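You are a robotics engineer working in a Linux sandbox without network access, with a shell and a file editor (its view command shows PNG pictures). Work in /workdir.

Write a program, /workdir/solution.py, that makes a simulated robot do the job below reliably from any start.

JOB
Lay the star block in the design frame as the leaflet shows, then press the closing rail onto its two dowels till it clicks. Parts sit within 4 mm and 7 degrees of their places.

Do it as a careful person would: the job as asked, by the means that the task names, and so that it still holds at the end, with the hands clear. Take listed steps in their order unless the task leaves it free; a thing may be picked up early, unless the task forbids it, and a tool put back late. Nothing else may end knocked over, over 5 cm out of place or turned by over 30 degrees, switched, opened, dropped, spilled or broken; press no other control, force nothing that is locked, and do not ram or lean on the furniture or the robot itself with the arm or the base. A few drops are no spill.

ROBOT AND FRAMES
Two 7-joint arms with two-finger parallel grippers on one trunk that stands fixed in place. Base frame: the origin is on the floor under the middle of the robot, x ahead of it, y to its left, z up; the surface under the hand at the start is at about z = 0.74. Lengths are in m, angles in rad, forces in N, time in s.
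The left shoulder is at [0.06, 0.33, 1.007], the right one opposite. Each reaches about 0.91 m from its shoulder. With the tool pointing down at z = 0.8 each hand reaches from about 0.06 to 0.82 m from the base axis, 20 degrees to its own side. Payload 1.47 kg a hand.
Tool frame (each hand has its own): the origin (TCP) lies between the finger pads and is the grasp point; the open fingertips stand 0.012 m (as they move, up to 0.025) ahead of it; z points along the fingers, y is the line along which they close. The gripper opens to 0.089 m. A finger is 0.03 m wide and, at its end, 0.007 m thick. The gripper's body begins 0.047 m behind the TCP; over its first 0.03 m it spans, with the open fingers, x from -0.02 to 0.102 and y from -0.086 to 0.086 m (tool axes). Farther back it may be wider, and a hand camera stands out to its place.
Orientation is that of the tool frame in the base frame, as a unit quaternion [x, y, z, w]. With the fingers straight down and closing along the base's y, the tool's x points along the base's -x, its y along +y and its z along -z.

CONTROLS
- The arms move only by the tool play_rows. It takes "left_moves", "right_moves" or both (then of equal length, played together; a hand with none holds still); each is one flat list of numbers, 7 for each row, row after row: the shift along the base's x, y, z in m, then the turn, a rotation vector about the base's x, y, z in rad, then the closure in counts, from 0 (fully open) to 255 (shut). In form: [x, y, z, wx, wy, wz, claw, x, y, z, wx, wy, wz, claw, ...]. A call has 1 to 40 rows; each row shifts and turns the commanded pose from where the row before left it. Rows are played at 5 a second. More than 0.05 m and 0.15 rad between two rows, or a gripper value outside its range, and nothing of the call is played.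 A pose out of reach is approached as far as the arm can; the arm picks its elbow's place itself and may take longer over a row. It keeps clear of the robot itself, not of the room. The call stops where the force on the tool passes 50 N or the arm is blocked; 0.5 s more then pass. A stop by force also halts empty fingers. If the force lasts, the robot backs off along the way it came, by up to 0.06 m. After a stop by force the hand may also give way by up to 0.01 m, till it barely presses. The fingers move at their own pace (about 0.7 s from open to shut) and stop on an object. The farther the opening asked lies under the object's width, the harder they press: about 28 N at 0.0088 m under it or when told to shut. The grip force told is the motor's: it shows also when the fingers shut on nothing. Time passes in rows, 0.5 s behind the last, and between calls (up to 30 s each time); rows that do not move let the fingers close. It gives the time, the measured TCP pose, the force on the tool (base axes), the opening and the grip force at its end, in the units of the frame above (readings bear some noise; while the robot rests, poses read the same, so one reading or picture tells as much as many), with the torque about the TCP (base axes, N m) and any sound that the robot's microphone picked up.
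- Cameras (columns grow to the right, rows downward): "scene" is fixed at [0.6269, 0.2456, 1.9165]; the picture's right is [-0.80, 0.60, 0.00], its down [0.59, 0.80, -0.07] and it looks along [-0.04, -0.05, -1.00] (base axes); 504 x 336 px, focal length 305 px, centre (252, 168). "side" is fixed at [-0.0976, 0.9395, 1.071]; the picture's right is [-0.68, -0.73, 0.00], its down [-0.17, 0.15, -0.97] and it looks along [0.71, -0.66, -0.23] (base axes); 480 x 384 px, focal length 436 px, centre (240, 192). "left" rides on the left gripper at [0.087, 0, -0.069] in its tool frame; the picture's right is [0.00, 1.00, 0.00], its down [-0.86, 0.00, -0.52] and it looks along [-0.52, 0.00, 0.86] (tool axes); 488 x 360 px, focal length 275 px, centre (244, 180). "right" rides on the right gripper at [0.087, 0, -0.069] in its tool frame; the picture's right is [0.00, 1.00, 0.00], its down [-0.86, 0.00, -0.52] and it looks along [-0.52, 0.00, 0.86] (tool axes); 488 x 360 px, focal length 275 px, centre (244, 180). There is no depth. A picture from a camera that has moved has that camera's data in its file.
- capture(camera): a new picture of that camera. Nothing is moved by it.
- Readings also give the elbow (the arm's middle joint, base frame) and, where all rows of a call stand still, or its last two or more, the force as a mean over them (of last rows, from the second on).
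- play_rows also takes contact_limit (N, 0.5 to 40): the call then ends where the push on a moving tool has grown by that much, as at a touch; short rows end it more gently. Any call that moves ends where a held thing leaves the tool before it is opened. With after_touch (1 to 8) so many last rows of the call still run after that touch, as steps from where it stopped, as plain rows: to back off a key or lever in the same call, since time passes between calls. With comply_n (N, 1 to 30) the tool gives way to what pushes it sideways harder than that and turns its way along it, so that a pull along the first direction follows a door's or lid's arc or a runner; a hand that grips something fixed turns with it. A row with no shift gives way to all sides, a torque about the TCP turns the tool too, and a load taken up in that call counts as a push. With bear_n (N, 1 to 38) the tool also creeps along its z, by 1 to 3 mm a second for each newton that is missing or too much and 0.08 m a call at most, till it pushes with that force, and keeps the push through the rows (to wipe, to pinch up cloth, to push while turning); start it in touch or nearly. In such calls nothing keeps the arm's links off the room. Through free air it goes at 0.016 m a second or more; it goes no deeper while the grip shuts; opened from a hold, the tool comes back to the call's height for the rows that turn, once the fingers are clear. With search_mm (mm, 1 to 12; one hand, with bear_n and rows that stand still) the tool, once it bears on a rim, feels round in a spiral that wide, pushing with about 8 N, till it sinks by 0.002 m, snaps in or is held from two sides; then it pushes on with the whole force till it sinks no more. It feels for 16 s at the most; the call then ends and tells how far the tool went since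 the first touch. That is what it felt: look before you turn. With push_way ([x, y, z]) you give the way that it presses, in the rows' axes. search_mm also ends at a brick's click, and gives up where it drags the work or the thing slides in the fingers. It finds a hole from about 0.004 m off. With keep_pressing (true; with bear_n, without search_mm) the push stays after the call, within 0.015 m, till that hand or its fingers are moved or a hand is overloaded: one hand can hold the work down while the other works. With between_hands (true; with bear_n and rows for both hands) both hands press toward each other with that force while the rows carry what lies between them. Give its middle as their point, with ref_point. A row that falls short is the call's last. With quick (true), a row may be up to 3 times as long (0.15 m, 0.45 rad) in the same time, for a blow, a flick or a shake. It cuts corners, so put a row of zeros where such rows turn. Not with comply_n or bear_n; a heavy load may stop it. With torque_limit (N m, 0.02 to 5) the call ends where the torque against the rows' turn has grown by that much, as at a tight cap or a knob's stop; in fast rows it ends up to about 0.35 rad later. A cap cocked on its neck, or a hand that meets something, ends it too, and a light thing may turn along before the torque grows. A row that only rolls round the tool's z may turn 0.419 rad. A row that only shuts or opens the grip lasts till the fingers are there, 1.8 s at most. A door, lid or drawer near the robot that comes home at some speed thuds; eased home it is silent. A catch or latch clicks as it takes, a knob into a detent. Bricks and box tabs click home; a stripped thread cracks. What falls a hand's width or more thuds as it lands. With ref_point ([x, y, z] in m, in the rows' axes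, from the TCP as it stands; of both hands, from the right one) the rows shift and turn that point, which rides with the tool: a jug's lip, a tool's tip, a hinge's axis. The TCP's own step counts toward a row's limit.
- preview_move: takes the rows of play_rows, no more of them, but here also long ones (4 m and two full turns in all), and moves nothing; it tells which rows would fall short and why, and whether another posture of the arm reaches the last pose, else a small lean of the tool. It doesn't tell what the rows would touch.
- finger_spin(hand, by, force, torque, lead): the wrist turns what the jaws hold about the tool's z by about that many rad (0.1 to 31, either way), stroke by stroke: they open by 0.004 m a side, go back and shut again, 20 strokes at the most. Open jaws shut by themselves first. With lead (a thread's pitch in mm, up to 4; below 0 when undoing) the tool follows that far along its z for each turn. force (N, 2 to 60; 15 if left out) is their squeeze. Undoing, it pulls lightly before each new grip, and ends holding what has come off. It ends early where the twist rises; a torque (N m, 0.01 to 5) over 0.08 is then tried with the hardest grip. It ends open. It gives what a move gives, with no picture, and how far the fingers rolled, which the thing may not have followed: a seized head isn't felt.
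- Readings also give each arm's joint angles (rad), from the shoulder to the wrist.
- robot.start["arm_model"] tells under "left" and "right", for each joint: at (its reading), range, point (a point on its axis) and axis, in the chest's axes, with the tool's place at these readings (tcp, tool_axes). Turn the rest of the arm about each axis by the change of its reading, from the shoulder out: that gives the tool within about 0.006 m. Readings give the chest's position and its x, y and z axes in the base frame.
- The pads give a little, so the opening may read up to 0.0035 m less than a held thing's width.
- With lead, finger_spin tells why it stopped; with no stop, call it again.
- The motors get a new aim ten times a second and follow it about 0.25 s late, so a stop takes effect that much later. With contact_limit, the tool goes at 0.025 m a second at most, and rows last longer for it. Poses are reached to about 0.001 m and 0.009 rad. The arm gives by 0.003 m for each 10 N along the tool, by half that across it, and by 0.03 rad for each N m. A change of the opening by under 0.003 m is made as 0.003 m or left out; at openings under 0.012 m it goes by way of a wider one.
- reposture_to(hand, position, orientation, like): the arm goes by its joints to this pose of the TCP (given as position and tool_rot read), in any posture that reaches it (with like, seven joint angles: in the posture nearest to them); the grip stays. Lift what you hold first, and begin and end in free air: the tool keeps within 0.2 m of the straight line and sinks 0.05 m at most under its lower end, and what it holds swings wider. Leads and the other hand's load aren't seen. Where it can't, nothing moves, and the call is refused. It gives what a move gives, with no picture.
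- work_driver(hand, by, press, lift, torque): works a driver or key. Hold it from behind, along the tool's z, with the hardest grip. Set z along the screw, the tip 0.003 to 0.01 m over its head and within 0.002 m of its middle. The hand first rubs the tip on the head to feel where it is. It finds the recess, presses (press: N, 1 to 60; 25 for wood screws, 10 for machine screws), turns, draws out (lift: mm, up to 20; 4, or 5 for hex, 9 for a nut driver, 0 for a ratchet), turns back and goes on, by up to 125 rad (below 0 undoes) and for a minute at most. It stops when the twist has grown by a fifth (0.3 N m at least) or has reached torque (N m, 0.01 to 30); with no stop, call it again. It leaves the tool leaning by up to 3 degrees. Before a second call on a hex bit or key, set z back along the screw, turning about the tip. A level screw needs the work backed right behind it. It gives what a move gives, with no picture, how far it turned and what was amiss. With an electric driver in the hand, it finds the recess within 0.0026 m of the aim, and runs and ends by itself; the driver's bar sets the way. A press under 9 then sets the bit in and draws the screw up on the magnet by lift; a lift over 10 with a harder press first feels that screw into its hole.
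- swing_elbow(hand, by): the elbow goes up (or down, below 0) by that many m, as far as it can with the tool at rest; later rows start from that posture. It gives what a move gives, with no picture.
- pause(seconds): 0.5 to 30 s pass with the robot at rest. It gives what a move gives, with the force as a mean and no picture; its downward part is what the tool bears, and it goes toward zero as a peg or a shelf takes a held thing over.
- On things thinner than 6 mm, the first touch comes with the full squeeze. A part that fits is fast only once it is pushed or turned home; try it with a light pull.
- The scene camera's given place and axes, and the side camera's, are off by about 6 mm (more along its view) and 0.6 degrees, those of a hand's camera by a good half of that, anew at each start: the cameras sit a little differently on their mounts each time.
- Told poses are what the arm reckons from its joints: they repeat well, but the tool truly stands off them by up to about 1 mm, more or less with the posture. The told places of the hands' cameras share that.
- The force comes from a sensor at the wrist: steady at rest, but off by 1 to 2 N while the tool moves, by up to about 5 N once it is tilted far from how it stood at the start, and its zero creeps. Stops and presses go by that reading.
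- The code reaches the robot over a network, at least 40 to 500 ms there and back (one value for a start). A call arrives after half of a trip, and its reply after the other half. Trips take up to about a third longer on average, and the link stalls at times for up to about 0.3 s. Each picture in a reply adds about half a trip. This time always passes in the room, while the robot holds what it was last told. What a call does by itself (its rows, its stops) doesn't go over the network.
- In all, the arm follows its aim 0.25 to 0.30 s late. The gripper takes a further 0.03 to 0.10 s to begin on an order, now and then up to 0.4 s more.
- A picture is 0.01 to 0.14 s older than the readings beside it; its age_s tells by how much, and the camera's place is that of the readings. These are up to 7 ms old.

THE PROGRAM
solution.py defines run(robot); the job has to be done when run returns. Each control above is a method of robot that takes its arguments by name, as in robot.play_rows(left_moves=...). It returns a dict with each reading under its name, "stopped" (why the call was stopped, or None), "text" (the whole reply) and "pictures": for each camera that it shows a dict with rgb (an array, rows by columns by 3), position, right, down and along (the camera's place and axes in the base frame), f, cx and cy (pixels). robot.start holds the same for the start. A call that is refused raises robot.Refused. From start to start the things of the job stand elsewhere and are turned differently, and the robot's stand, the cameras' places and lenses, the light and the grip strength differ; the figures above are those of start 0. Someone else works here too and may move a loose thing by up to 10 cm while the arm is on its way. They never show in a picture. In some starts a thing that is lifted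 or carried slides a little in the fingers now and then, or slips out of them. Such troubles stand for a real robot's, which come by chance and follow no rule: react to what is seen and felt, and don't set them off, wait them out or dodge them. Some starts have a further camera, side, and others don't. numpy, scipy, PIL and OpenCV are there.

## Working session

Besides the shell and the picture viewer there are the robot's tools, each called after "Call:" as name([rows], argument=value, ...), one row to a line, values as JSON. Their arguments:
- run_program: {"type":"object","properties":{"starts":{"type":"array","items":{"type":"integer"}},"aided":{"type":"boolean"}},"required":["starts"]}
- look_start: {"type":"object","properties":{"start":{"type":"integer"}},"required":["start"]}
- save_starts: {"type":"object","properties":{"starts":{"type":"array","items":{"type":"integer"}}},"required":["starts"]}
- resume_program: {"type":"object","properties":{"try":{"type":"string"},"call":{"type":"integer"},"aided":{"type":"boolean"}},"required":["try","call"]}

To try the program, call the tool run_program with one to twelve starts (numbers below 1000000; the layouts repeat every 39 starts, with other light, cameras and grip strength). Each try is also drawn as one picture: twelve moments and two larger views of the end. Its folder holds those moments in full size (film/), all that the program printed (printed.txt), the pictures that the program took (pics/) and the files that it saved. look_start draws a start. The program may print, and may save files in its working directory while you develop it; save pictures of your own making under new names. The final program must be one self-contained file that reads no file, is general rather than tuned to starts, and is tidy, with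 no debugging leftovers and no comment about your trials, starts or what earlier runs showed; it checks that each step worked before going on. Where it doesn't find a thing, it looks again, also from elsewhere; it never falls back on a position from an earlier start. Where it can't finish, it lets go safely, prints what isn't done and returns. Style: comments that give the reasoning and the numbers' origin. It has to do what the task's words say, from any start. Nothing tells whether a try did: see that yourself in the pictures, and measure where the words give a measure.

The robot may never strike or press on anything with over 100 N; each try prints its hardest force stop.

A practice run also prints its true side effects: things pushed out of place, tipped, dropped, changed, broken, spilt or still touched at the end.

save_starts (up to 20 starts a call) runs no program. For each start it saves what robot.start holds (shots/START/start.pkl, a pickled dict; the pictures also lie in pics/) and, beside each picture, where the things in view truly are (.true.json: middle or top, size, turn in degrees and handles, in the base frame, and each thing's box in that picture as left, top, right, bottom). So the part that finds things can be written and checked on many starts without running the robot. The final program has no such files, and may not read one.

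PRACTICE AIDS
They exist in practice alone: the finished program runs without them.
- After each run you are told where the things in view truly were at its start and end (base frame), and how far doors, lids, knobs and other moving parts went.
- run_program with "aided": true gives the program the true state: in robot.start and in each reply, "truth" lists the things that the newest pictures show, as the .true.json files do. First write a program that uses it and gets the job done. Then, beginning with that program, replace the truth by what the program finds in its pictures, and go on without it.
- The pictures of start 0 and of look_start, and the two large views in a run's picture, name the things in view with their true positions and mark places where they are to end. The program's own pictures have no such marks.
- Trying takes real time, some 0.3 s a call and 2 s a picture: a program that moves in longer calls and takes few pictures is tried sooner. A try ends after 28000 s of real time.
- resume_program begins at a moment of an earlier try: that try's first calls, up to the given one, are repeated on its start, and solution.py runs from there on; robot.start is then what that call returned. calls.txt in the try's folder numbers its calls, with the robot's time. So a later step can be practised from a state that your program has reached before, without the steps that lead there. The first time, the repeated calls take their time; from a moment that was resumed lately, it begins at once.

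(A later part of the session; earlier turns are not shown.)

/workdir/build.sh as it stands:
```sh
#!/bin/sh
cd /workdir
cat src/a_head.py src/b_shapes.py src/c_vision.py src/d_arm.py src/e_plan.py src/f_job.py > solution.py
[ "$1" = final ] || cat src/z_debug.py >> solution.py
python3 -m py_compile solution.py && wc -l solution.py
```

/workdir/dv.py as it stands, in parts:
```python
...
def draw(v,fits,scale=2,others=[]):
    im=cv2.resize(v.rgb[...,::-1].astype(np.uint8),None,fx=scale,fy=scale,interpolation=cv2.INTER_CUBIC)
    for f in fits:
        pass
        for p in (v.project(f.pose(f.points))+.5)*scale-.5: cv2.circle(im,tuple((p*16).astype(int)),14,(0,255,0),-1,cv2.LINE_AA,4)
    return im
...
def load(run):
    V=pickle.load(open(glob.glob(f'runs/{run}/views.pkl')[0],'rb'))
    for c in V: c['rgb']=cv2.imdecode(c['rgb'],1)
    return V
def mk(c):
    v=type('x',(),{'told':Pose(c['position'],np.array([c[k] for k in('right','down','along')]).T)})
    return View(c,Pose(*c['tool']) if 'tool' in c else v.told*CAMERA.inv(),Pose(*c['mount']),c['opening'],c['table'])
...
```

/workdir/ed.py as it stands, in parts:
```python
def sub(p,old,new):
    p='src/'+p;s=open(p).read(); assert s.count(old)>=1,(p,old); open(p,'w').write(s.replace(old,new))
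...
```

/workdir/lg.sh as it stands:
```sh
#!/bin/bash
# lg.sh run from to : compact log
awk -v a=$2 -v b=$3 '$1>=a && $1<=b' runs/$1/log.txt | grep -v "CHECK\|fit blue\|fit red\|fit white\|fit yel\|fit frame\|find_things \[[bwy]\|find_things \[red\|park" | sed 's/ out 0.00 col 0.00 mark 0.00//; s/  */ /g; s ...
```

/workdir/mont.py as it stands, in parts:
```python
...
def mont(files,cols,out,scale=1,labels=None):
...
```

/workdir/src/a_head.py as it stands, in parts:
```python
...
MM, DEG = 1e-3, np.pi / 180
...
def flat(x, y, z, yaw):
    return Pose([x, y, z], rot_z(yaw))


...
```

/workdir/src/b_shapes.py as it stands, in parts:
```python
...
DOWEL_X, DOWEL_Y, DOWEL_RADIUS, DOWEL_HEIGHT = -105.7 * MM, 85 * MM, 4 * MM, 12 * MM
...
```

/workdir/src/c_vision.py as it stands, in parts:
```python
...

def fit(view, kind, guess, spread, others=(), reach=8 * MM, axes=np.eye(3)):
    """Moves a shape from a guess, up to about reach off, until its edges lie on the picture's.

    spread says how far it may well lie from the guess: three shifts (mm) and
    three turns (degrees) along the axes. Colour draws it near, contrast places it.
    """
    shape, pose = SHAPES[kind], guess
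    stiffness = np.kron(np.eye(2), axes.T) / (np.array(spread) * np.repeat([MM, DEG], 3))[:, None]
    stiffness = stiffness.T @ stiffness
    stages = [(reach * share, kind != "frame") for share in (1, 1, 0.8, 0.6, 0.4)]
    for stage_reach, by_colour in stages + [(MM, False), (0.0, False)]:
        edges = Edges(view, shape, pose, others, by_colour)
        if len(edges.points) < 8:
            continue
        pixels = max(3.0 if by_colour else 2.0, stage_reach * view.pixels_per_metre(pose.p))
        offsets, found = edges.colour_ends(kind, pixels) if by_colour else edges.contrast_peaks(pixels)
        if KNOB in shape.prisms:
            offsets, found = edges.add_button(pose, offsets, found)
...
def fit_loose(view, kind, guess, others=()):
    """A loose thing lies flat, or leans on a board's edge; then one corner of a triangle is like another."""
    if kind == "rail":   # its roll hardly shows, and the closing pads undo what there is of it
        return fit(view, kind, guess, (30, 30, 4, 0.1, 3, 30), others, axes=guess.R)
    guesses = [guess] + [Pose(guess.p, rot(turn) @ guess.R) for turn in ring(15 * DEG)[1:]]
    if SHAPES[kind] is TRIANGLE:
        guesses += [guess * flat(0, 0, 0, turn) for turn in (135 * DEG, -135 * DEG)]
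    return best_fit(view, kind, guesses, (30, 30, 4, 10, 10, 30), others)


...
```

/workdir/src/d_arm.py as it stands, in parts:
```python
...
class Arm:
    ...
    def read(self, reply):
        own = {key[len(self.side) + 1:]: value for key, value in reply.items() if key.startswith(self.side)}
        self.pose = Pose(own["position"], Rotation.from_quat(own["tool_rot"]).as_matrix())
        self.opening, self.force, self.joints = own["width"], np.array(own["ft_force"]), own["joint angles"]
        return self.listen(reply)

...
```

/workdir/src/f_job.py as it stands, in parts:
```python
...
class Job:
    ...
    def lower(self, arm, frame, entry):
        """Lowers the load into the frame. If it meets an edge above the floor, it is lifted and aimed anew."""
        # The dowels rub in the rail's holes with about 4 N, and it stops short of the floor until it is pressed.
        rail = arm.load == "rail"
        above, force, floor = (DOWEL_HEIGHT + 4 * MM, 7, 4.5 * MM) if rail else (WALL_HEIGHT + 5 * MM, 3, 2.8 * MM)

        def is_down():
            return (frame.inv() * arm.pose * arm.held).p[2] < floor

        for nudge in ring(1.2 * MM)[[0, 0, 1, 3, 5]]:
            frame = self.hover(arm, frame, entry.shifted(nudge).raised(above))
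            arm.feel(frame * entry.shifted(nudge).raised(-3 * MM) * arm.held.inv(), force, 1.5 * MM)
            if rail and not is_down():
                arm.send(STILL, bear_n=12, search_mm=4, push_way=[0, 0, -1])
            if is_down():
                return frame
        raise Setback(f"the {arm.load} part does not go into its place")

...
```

View /workdir/runs/015_start30/film.png

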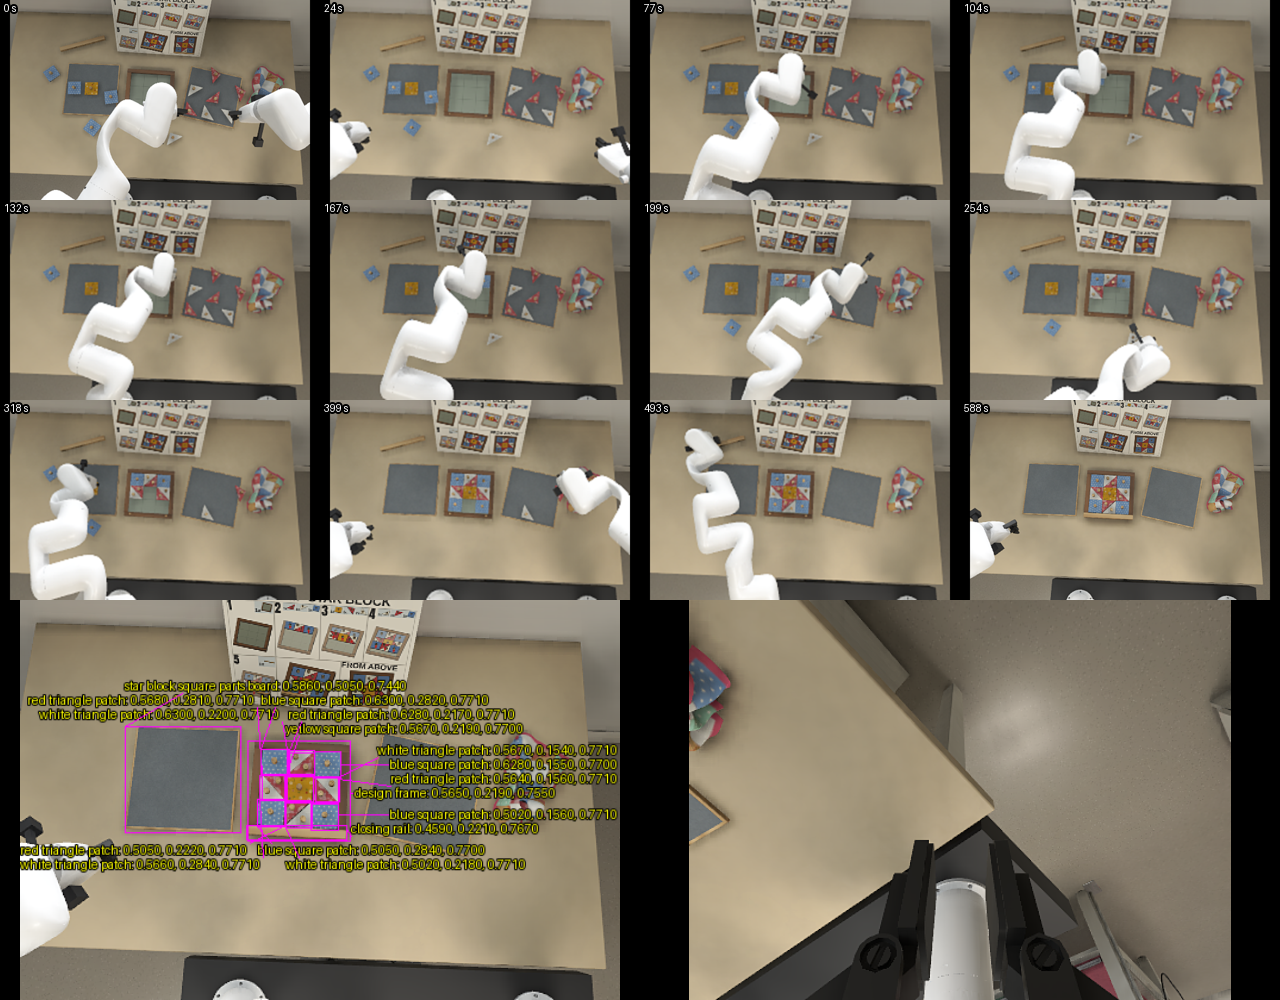

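```bash
cd /workdir && ./lg.sh 015_start30 470 590 140 | head -90; cat u1.py
```

```text
 473.4 move left [788.5 533.7 860.1] y-71.8 t20.2 w 31.6
[95] 473.4 find_things [rail [820. 574. 740.5] y108.8 t0.6 sup 0.85 out 0.97 col 1.00 mark 0.90]
 476.0 move left [728.5 535.2 861. ] y-71.8 t20.5 w 31.3
 482.0 move left [729.5 601.8 855.6] y108.9 t20.0 w 31.3
 483.3 move left [772. 601.1 855.6] y108.9 t20.0 w 31.3
[96] 483.3 find_things [rail [820.8 573.8 739.3] y109.0 t0.1 sup 0.85 out 1.00 col 1.00 mark 1.00]
 483.3 PICK rail left cost 5.9 pitch 20 twist 88>-49 roll -20 [820.4 574.2 740. ] y109.0 t0.1 to [410. 50. 740.] y-91.4 t0.0
 485.8 move left [792. 606.8 799. ] y109.1 t20.0 w 31.3
[97] 485.8 fit_loose rail [820.5 574.2 739.6] y108.9 t0.7 sup 0.82 out 1.00 col 1.00 mark 1.00
 490.1 feel TOUCH [-2.8 0. 4.1] F [ 0.5 -0.9 0.5] w 31.3
 492.8 grip w 21.6 [-1.1 -0.9 4.7]
 495.8 move left [799.8 610.4 824.9] y108.9 t20.0 w 21.6
[98] 495.8 fit_held rail [822.8 575.6 796.9] y109.3 t19.9 sup 0.68 out 1.00 col 0.87 mark 1.00
 497.5 move left [769.7 611. 824.9] y109.0 t19.9 w 21.3
 503.8 move left [409. 9.7 823.2] y-91.7 t0.1 w 21.3
 508.3 feel TOUCH [0.3 0.7 5.8] F [-0.1 -0.1 -0.3] w 20.8
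 511.2 move left [410. 10.3 863.3] y-91.6 t0.3 w 27.5
[99] 511.2 find_things [rail [410.7 52. 741.6] y88.4 t0.7 sup 0.97 out 0.56 col 1.00 mark 0.70]
 511.2 LAY 13 rail loose r
 514.3 move left [408.9 -11.5 865.4] y-91.6 t0.7 w 35.6
[100] 514.3 find_things [rail [410.4 51.3 741.4] y88.4 t0.4 sup 0.97 out 0.60 col 1.00 mark 1.00]
 514.3 PICK rail left cost 0.9 pitch 0 twist -47>-68 roll 0 [410.4 51.3 741.4] y88.4 t0.4 to [466. 221.8 758.9] y88.6 t0.0
 516.7 move left [408.6 -13.2 804.9] y-91.6 t0.4 w 35.6
[101] 516.7 fit_loose rail [410.2 51.7 741.5] y88.4 t0.4 sup 0.98 out 0.54 col 1.00 mark 1.00
 520.4 feel free [ 0. -0.2 0.6] F [ 0. -0.2 0.1] w 35.6
 521.9 grip w 20.0 [ 0.1 -0.3 0.5]
 523.5 move left [408.4 -13.5 826.6] y-91.6 t0.2 w 20.0
[102] 523.5 fit_held rail [410.5 52.3 793.5] y88.6 t0.7 sup 0.92 out 1.00 col 0.99 mark 1.00
 525.8 move left [464.4 157. 826.5] y-91.5 t0.6 w 20.0
[103] 525.8 fit_held rail [466. 221.4 793.1] y88.8 t0.4 sup 0.96 out 0.95 col 0.99 mark 1.00
 527.6 move left [464.3 158. 808.2] y-91.3 t0.1 w 20.0
[104] 527.6 fit_held rail [465.5 223.5 774.3] y88.8 t0.4 sup 0.98 out 1.00 col 0.99 mark 1.00
 527.6 fit_frame frame [571.2 222.1 757.9] y-0.9 t0.6 sup 0.65
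 531.6 feel TOUCH [-0. -1.3 7.4] F [ 0.3 -2.9 0.5] w 20.0
 553.9 move left [456. 156.6 882.5] y-90.6 t0.9 w 27.3
[105] 553.9 fit_frame frame [564. 220.8 759.9] y-0.5 t0.1 sup 0.79
 553.9 fit rail [458.6 218.7 760.7] y89.5 t0.8 sup 0.90 out 0.56 col 1.00 mark 0.80
 553.9 INSPECT
 558.1 move left [531.4 227.1 923.2] y-12.3 t20.0 w 88.8
[106] 558.1 fit rail [459.1 221. 760.1] y89.3 t0.5 sup 0.83 out 0.91 col 1.00 mark 1.00
 558.1 find_things [rail [459.1 220. 760.5] y88.5 t1.7 sup 0.88 out 0.95 col 1.00 mark 1.00]
 558.1 PRESS
 564.0 move left [458.9 220.8 838.9] y-90.5 t0.0 w 0.0
 565.3 move left [458.9 220.8 810.9] y-90.5 t0.0 w 0.0
 567.6 feel TOUCH [ 0.7 -0. 5.6] F [-0.2 -0.1 0.6] w 0.0
 570.3 press F [-3.9 1.2 9.1] [459.8 220.7 800.2]
 571.6 press F [-4.1 1.5 12.7] [459.7 220.6 800.1]
 573.0 press F [-4.2 0.4 16.2] [459.7 220.7 800. ]
 574.4 press F [-5.2 0.8 18.2] [459.7 220.6 799.9]
 575.7 SOUND heard: snap
 575.7 press F [-4.8 1.1 19.9] [459.6 221. 798.8]
 578.8 move left [458.9 220.8 888.9] y-90.5 t0.0 w 0.0
 578.8 INSPECT
 582.2 move left [531.4 227.1 923.2] y-12.3 t20.0 w 88.8
[107] 582.2 fit rail [459.4 220.7 759.5] y89.3 t0.2 sup 0.92 out 0.93 col 1.00 mark 1.00
 582.2 find_things [rail [461.2 218.3 762.9] y88.9 t1.0 sup 0.89 out 0.80 col 0.99 mark 0.50]
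 582.2 FREE
 587.9 move left [ 330. 560. 1050.] y40.4 t0.0 w 88.8
exec(open('dv.py').read())
V=load(sys.argv[1])
for i in map(int,sys.argv[2:]):
    c=V[i];v=mk(c)
    T=[(tpose(t),t) for t in c['truth']];T=[(k,P,t) for (k,P),t in T if k and k!='frame'];T.sort(key=lambda x:np.linalg.norm(x[1].p[:2]-v.tool([0,0,.03])[:2]))
    k,P,t=T[0];print(i,'tool',PS(v.tool),'truth',k,PS(P),t.get('tilt'),t.get('foot_top_z'))
```

```bash
cd /workdir && ./lg.sh 015_start5 465 545 140 | head -70; cat dv.py u2.py
```

```text
 467.1 move left [593.7 70.1 924. ] y-26.0 t20.0 w 88.5
[97] 467.1 LAY 13 rail loose r
 475.0 move left [779. 363.1 858.3] y85.1 t8.4 w 31.6
[98] 475.0 find_things [rail [790.5 328.5 742.7] y84.8 t1.6 sup 0.95 out 0.91 col 1.00 mark 1.00]
 475.0 PICK rail left cost 4.2 pitch 8 twist 82>-50 roll -8 [790.5 328.5 742.7] y84.8 t1.6 to [410. 50. 740.] y-92.8 t0.0
 477.6 move left [789.7 367.1 800.9] y84.7 t8.2 w 31.1
[99] 477.6 fit_loose rail [790.5 328.2 742. ] y84.5 t0.0 sup 0.97 out 0.84 col 1.00 mark 1.00
 482.4 feel TOUCH [ 0.5 -0.8 2.2] F [-0.6 -0.2 0.3] w 31.6
 484.9 grip w 19.9 [-1.2 0.3 3. ]
 486.4 move left [795.2 367.6 818.8] y84.7 t8.1 w 19.9
[100] 486.4 fit_held rail [794.6 327. 787.9] y84.6 t8.1 sup 0.92 out 1.00 col 0.99 mark 1.00
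 492.3 move left [407.8 10.1 821.4] y-92.7 t0.5 w 19.9
 497.1 feel free [ 1. -1.2 0.9] F [0.4 0. 0.1] w 19.9
 499.9 move left [408.6 9.1 856.2] y-92.6 t0.0 w 27.2
[101] 499.9 find_things [rail [411.5 48. 742.1] y87.4 t0.9 sup 0.96 out 0.60 col 1.00 mark 1.00]
 499.9 LAY 13 rail loose r
 503.2 move left [408.6 -15. 866.1] y-92.6 t0.9 w 36.1
[102] 503.2 find_things [rail [411.3 47.1 742.5] y87.3 t0.7 sup 0.96 out 0.61 col 1.00 mark 1.00]
 503.2 PICK rail left cost 0.9 pitch 0 twist -48>-56 roll 0 [411.3 47.1 742.5] y87.3 t0.7 to [518.7 60.4 759.7] y87.2 t0.0
 505.9 move left [408.3 -17.1 806.2] y-92.7 t0.7 w 36.1
[103] 505.9 fit_loose rail [411.3 44.7 745.4] y87.1 t3.0 sup 0.68 out 0.56 col 1.00 mark 1.00
 507.4 move left [408.1 -16.8 811.6] y-92.9 t3.0 w 36.1
[104] 507.4 fit_loose rail [410.5 41.2 750.6] y86.8 t7.0 sup 0.67 out 0.54 col 1.00 mark 1.00
 508.9 move left [407.4 -12.8 818.4] y-93.2 t7.0 w 36.1
[105] 508.9 fit_loose rail [409.9 39.2 755.6] y86.3 t11.5 sup 0.63 out 0.54 col 0.99 mark 1.00
 508.9 SETBACK the rail part has moved
 508.9 FREE
 512.0 move left [407.5 -2. 907.4] y-93.3 t7.2 w 43.1
[106] 512.0 find_things [rail [411.5 48. 742.5] y87.3 t1.3 sup 0.96 out 0.60 col 1.00 mark 1.00]
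 512.0 INSPECT
 516.5 move left [593.7 70.1 924. ] y-26.0 t20.0 w 88.8
[107] 516.5 LAY 13 rail loose r
 523.1 move left [ 330. 560. 1050.] y40.4 t0.0 w 88.8
 527.4 move right [414.6 115.7 864. ] y87.3 t1.3 w 35.6
[108] 527.4 find_things [rail [409.4 48.9 742.4] y87.8 t0.7 sup 0.95 out 0.60 col 1.00 mark 1.00]
 527.4 PICK rail right cost 0.9 pitch 0 twist 36>43 roll 0 [409.4 48.9 742.4] y87.8 t0.7 to [518.7 60.4 759.7] y87.2 t0.0
 530.1 move right [411.9 113. 806.2] y87.8 t0.7 w 35.6
[109] 530.1 fit_loose rail [409.2 48.7 741.7] y87.8 t0.2 sup 0.97 out 0.54 col 1.00 mark 1.00
 533.6 feel free [ 0.5 -0.6 -0.4] F [ 0.2 0.1 -0.1] w 35.6
 535.1 grip w 19.9 [0.1 0.1 0.1]
 536.6 move right [412.2 113. 825.6] y87.7 t0.1 w 19.9
[110] 536.6 fit_held rail [408.5 49.3 792.8] y88.0 t0.2 sup 0.80 out 1.00 col 1.00 mark 1.00
 538.4 move right [522.9 125.1 825.8] y87.0 t0.4 w 19.9
[111] 538.4 fit_held rail [519.6 59.9 792.8] y87.0 t0.2 sup 0.86 out 0.85 col 1.00 mark 1.00
 540.0 move right [524.1 125.9 808.6] y86.7 t0.6 w 19.9
[112] 540.0 fit_held rail [519. 60.9 775.1] y87.0 t0.1 sup 0.91 out 0.85 col 1.00 mark 1.00
 542.4 feel TOUCH [ 0.6 0.6 12.8] F [-0.1 -0.4 0.3] w 19.9
import pickle,glob,time,sys
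exec(''.join(open(f).read() for f in ['src/a_head.py','src/b_shapes.py','src/c_vision.py','src/d_arm.py','src/e_plan.py','src/f_job.py']))
from mont import mont
np.set_printoptions(suppress=True,linewidth=200,precision=3)
def draw(v,fits,scale=2,others=[]):
    im=cv2.resize(v.rgb[...,::-1].astype(np.uint8),None,fx=scale,fy=scale,interpolation=cv2.INTER_CUBIC)
    for f in fits:
        pass
        for p in (v.project(f.pose(f.points))+.5)*scale-.5: cv2.circle(im,tuple((p*16).astype(int)),14,(0,255,0),-1,cv2.LINE_AA,4)
    return im
def tpose(t):
    k=t['name'].split()[0];k={'closing':'rail','design':'frame'}.get(k,k)
    if k not in SHAPES: return None,None
    P=flat(*t['centre'],t['yaw']*DEG)
    if SHAPES[k] is TRIANGLE: P=P.shifted(P.R@[-.0122,-.0122,0])
    return k,P
def PS(P): return "%s y%.1f t%.1f" % ((P.p * 1e3).round(1), P.yaw / DEG, P.tilt / DEG)
Fit.__repr__ = lambda s: "%s %s sup %.2f out %.2f col %.2f mark %.2f share %.2f n %d" % (s.kind, PS(s.pose), s.support, s.outline, s.colour, s.mark, s.share, len(s.points))
def load(run):
    V=pickle.load(open(glob.glob(f'runs/{run}/views.pkl')[0],'rb'))
    for c in V: c['rgb']=cv2.imdecode(c['rgb'],1)
    return V
def mk(c):
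    v=type('x',(),{'told':Pose(c['position'],np.array([c[k] for k in('right','down','along')]).T)})
    return View(c,Pose(*c['tool']) if 'tool' in c else v.told*CAMERA.inv(),Pose(*c['mount']),c['opening'],c['table'])
def zoom(v,f,half=70,scale=3,gain=1):
    im=cv2.resize((v.rgb[...,::-1]*gain).clip(0,255).astype(np.uint8),None,fx=scale,fy=scale,interpolation=cv2.INTER_CUBIC)
    for p in (v.project(f.pose(f.points))+.5)*scale-.5: cv2.circle(im,tuple((p*16).astype(int)),14,(0,255,0),-1,cv2.LINE_AA,4)
    u=(v.project(f.pose(SHAPES[f.kind].face.mean(0)))*scale).astype(int);h=half*scale
    return np.pad(im,((h,h),(h,h),(0,0)))[max(u[1],0):u[1]+2*h,max(u[0],0):u[0]+2*h].copy()
def near_truth(c,v,kind=None):
    T=[(tpose(t),t) for t in c['truth']];T=[(k,P,t) for (k,P),t in T if k and k!='frame' and (kind is None or k==kind)];T.sort(key=lambda x:np.linalg.norm(x[1].p[:2]-v.tool([0,0,.04])[:2]));return T[0]
exec(open('dv.py').read())
V=load(sys.argv[1]);ims=[]
for i in map(int,sys.argv[2:]):
    c=V[i];v=mk(c);im=draw(v,[],1);ims.append(im)
mont(ims,3,'v/a.png',1,sys.argv[2:])
```

```bash
cd /workdir && cat > w1.py <<'E'
exec(open('dv.py').read())
V=load('015_start5');ims=[]
for i,g in ((102,flat(.4115,.048,.7421,87.4*DEG)),(103,flat(.4113,.0471,.7425,87.3*DEG)),(109,flat(.4094,.0489,.7424,87.8*DEG))):
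    v=mk(V[i]);f=fit_loose(v,'rail',g);print(f);ims.append(draw(v,[f],2))
    print([ (t['name'],t['centre'],t['yaw']) for t in V[i]['truth'] if 'rail' in t['name']])
V=load('015_start30')
v=mk(V[104]);ims.append(draw(v,[],2))
mont(ims,2,'v/a.png',1,['102','103','109','30:104'])
E
python3 w1.py; grep -n "" runs/015_start30/calls.txt | sed -n '292,302p' | cut -c1-330
```

```text
rail [411.3  47.2 742.3] y87.3 t0.6 sup 0.96 out 0.61 col 1.00 mark 1.00 share 1.00 n 75
[('closing rail', [0.411, 0.048, 0.748], -93.0)]
rail [411.2  43.6 746.3] y86.9 t4.2 sup 0.66 out 0.54 col 1.00 mark 1.00 share 0.91 n 64
[('closing rail', [0.411, 0.048, 0.748], -93.0)]
rail [409.2  48.6 741.8] y87.8 t0.1 sup 0.97 out 0.56 col 1.00 mark 1.00 share 0.88 n 64
[('closing rail', [0.411, 0.048, 0.748], -93.0)]
292:292 516.7 s play_rows
293:293 516.9 s capture
294:294 520.4 s play_rows
295:295 521.9 s play_rows
296:296 523.5 s play_rows
297:297 523.7 s capture
298:298 525.8 s play_rows
299:299 526.0 s capture
300:300 527.6 s play_rows
301:301 527.8 s capture
302:302 531.6 s play_rows
```

View /workdir/v/a.png

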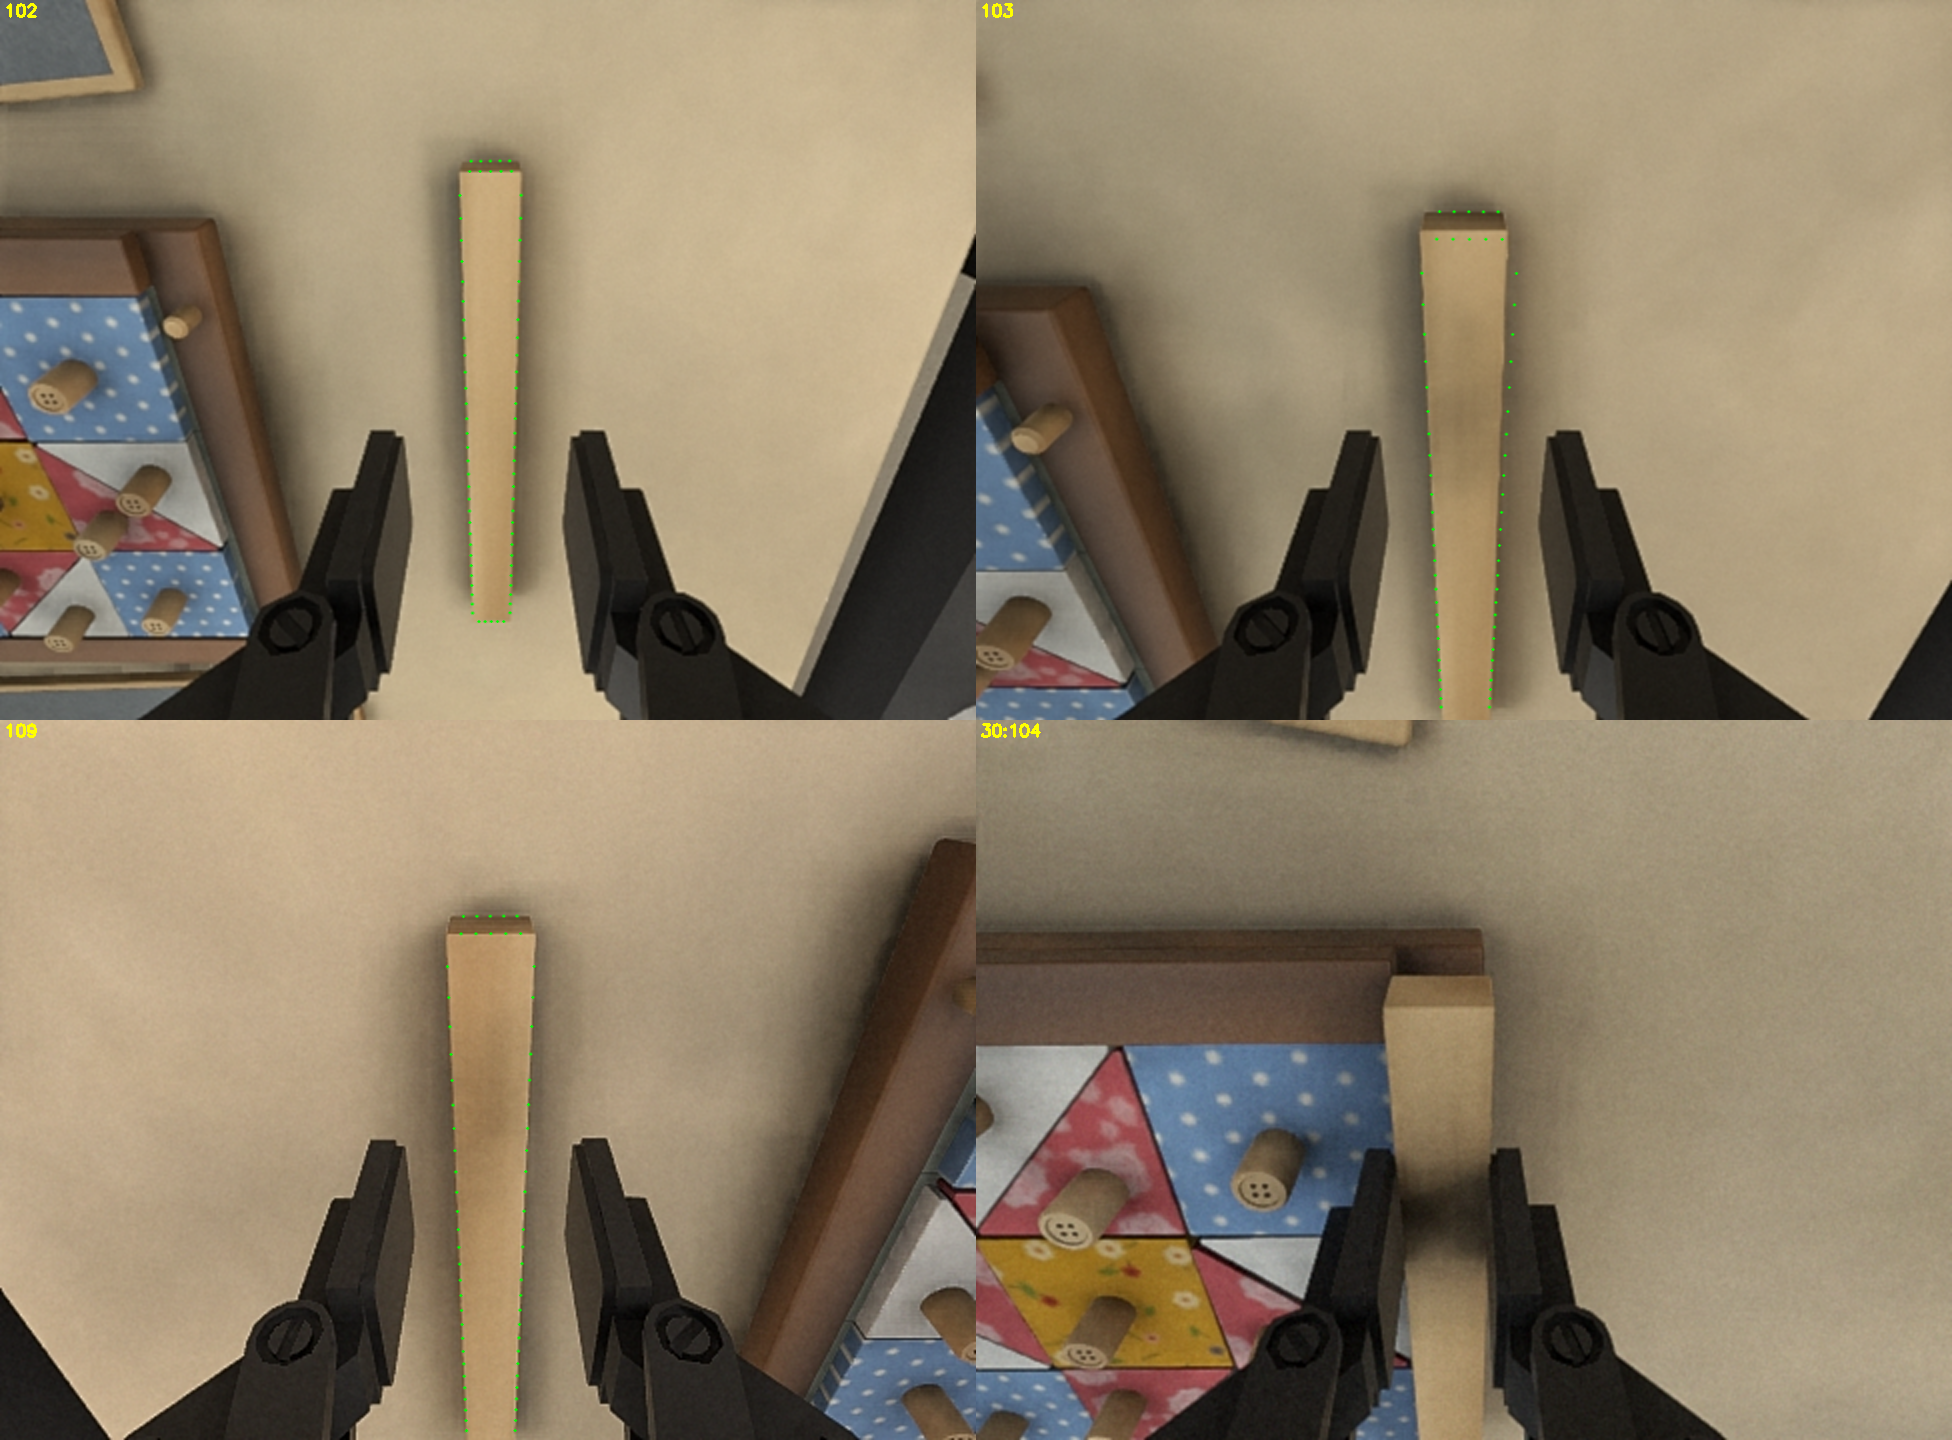

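```bash
cd /workdir && for r in runs/01[0-5]_start*/log.txt; do echo "== $r"; awk '/PICK rail/{on=1} /PRESS/{on=0} on && /feel|fit_held|SETBACK|fit rail|fit frame|fit_frame|CHECK 13/' $r | tail -9 | cut -c1-110 | sed 's/ out.*//; s/  */ /g' | awk '/feel/ || /fit rail/ || /SETBACK/'; done 2>/dev/null | head -90
```

```text
== runs/010_start1/log.txt
== runs/010_start14/log.txt
 895.7 feel TOUCH [ 0.5 -2.3 6.3] F [ 0.4 -0.2 0.5] w 20.0
 898.5 fit rail [538.6 65.7 758.1] y88.4 t0.4 sup 0.85
 898.5 SETBACK the rail part is not seen to lie in its place
 900.7 fit rail [538.1 68.5 759.6] y88.5 t0.6 sup 0.96
== runs/013_start0/log.txt
 777.8 fit rail [491.1 212.8 759. ] y87.8 t0.2 sup 0.87
 781.4 fit rail [491.1 213. 759.7] y87.9 t0.5 sup 0.93
 786.1 fit rail [490.8 213.4 759.4] y87.9 t0.5 sup 0.91
== runs/013_start1/log.txt
 454.1 feel TOUCH [ 0.4 0.1 11.6] F [0.3 0. 0.7] w 20.0
 465.0 fit rail [464.5 165.3 760.6] y89.6 t0.2 sup 0.89
== runs/013_start12/log.txt
 553.4 feel TOUCH [ 0.1 0.2 13.3] F [-0.5 -0.4 -0.6] w 19.9
 564.8 fit rail [543.7 53.3 760.4] y92.4 t0.2 sup 0.93
== runs/013_start8/log.txt
 976.8 feel TOUCH [-0.7 -0.4 11.7] F [-0.1 0.5 0.9] w 20.0
 986.5 fit rail [470.9 127.5 758.7] y87.5 t0.9 sup 0.93
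 990.5 fit rail [471. 125.4 759.2] y87.4 t0.2 sup 0.91
== runs/015_start0/log.txt
 534.1 feel TOUCH [ 0.4 -0.2 16. ] F [-0.9 -0.6 0.6] w 19.9
 540.4 fit rail [491.2 210.8 759.3] y87.8 t0.8 sup 0.91
 544.0 fit rail [491.4 213.2 759.6] y87.6 t0.4 sup 0.89
== runs/015_start16/log.txt
 514.3 feel TOUCH [-0.4 -0.2 12.6] F [-0.4 -0.1 -0.6] w 20.0
 525.1 fit rail [525.5 219.3 759.1] y90.0 t0.2 sup 0.93
 528.6 fit rail [525.6 219.5 759.2] y90.0 t0.4 sup 0.98
== runs/015_start17/log.txt
 551.4 feel TOUCH [ 0.3 -1.2 6.8] F [-0.2 -0.3 0.1] w 19.9
 554.6 fit rail [470.2 167.3 759.3] y90.3 t0.9 sup 0.93
 558.5 fit rail [470.4 168.8 759.5] y90.1 t0.5 sup 0.97
== runs/015_start18/log.txt
 555.6 feel TOUCH [ 0.5 0. 12.1] F [-0.3 -0.3 -0.5] w 19.9
 571.0 fit rail [497.4 202.9 759.6] y92.2 t0.3 sup 0.91
== runs/015_start30/log.txt
 531.6 feel TOUCH [-0. -1.3 7.4] F [ 0.3 -2.9 0.5] w 20.0
 553.9 fit rail [458.6 218.7 760.7] y89.5 t0.8 sup 0.90
 558.1 fit rail [459.1 221. 760.1] y89.3 t0.5 sup 0.83
== runs/015_start5/log.txt
 542.4 feel TOUCH [ 0.6 0.6 12.8] F [-0.1 -0.4 0.3] w 19.9
 551.9 fit rail [519.1 63.4 760.6] y87.4 t1.1 sup 0.88
 560.3 fit rail [520.8 60.2 760.1] y86.8 t0.4 sup 0.88
```

```bash
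cd /workdir && cat ed.py && python3 - <<'E'
from ed import *
sub('c_vision.py','''def fit(view, kind, guess, spread, others=(), reach=8 * MM, axes=np.eye(3)):''','''def fit(view, kind, guess, spread, others=(), reach=8 * MM, axes=np.eye(3), coloured=True):''')
sub('c_vision.py','''    stages = [(reach * share, kind != "frame") for share''','''    stages = [(reach * share, coloured and kind != "frame") for share''')
sub('c_vision.py','''    if kind == "rail":   # its roll hardly shows, and the closing pads undo what there is of it
        return fit(view, kind, guess, (30, 30, 4, 0.1, 3, 30), others, axes=guess.R)
''','''    if kind == "rail":
        # Its roll hardly shows, and the closing pads undo what there is of it.
        # Its shadow on the table has much the same colour, so contrast alone gets a try too.
        fits = [fit(view, kind, guess, (30, 30, 4, 0.1, 3, 30), others, reach, guess.R, coloured)
                for reach, coloured in ((8 * MM, True), (3 * MM, False))]
        return max(fits, key=lambda f: f.score)
''')
sub('f_job.py','''        # The dowels rub in the rail's holes with about 4 N, and it stops short of the floor until it is pressed.
''','''        # The dowels rub in the rail's holes with about 4 N. Until it is pressed, their
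        # catches hold it 4 mm above the floor; on their tips it stands 9 to 12 mm high.
''')
sub('f_job.py','''(DOWEL_HEIGHT + 4 * MM, 7, 4.5 * MM)''','''(DOWEL_HEIGHT + 4 * MM, 7, 6.5 * MM)''')
E
python3 w1.py; ./build.sh
```

```text
def sub(p,old,new):
    p='src/'+p;s=open(p).read(); assert s.count(old)>=1,(p,old); open(p,'w').write(s.replace(old,new))
def between(p,a,b,new):
    p='src/'+p;s=open(p).read(); i=s.index(a); j=s.index(b,i) if b else len(s); open(p,'w').write(s[:i]+new+s[j:])
rail [411.3  47.2 742.3] y87.3 t0.6 sup 0.96 out 0.61 col 1.00 mark 1.00 share 1.00 n 75
[('closing rail', [0.411, 0.048, 0.748], -93.0)]
rail [411.7  47.7 742. ] y87.4 t0.6 sup 0.97 out 0.56 col 1.00 mark 1.00 share 0.86 n 62
[('closing rail', [0.411, 0.048, 0.748], -93.0)]
rail [409.2  48.6 741.8] y87.8 t0.1 sup 0.97 out 0.56 col 1.00 mark 1.00 share 0.88 n 64
[('closing rail', [0.411, 0.048, 0.748], -93.0)]
1534 solution.py
```

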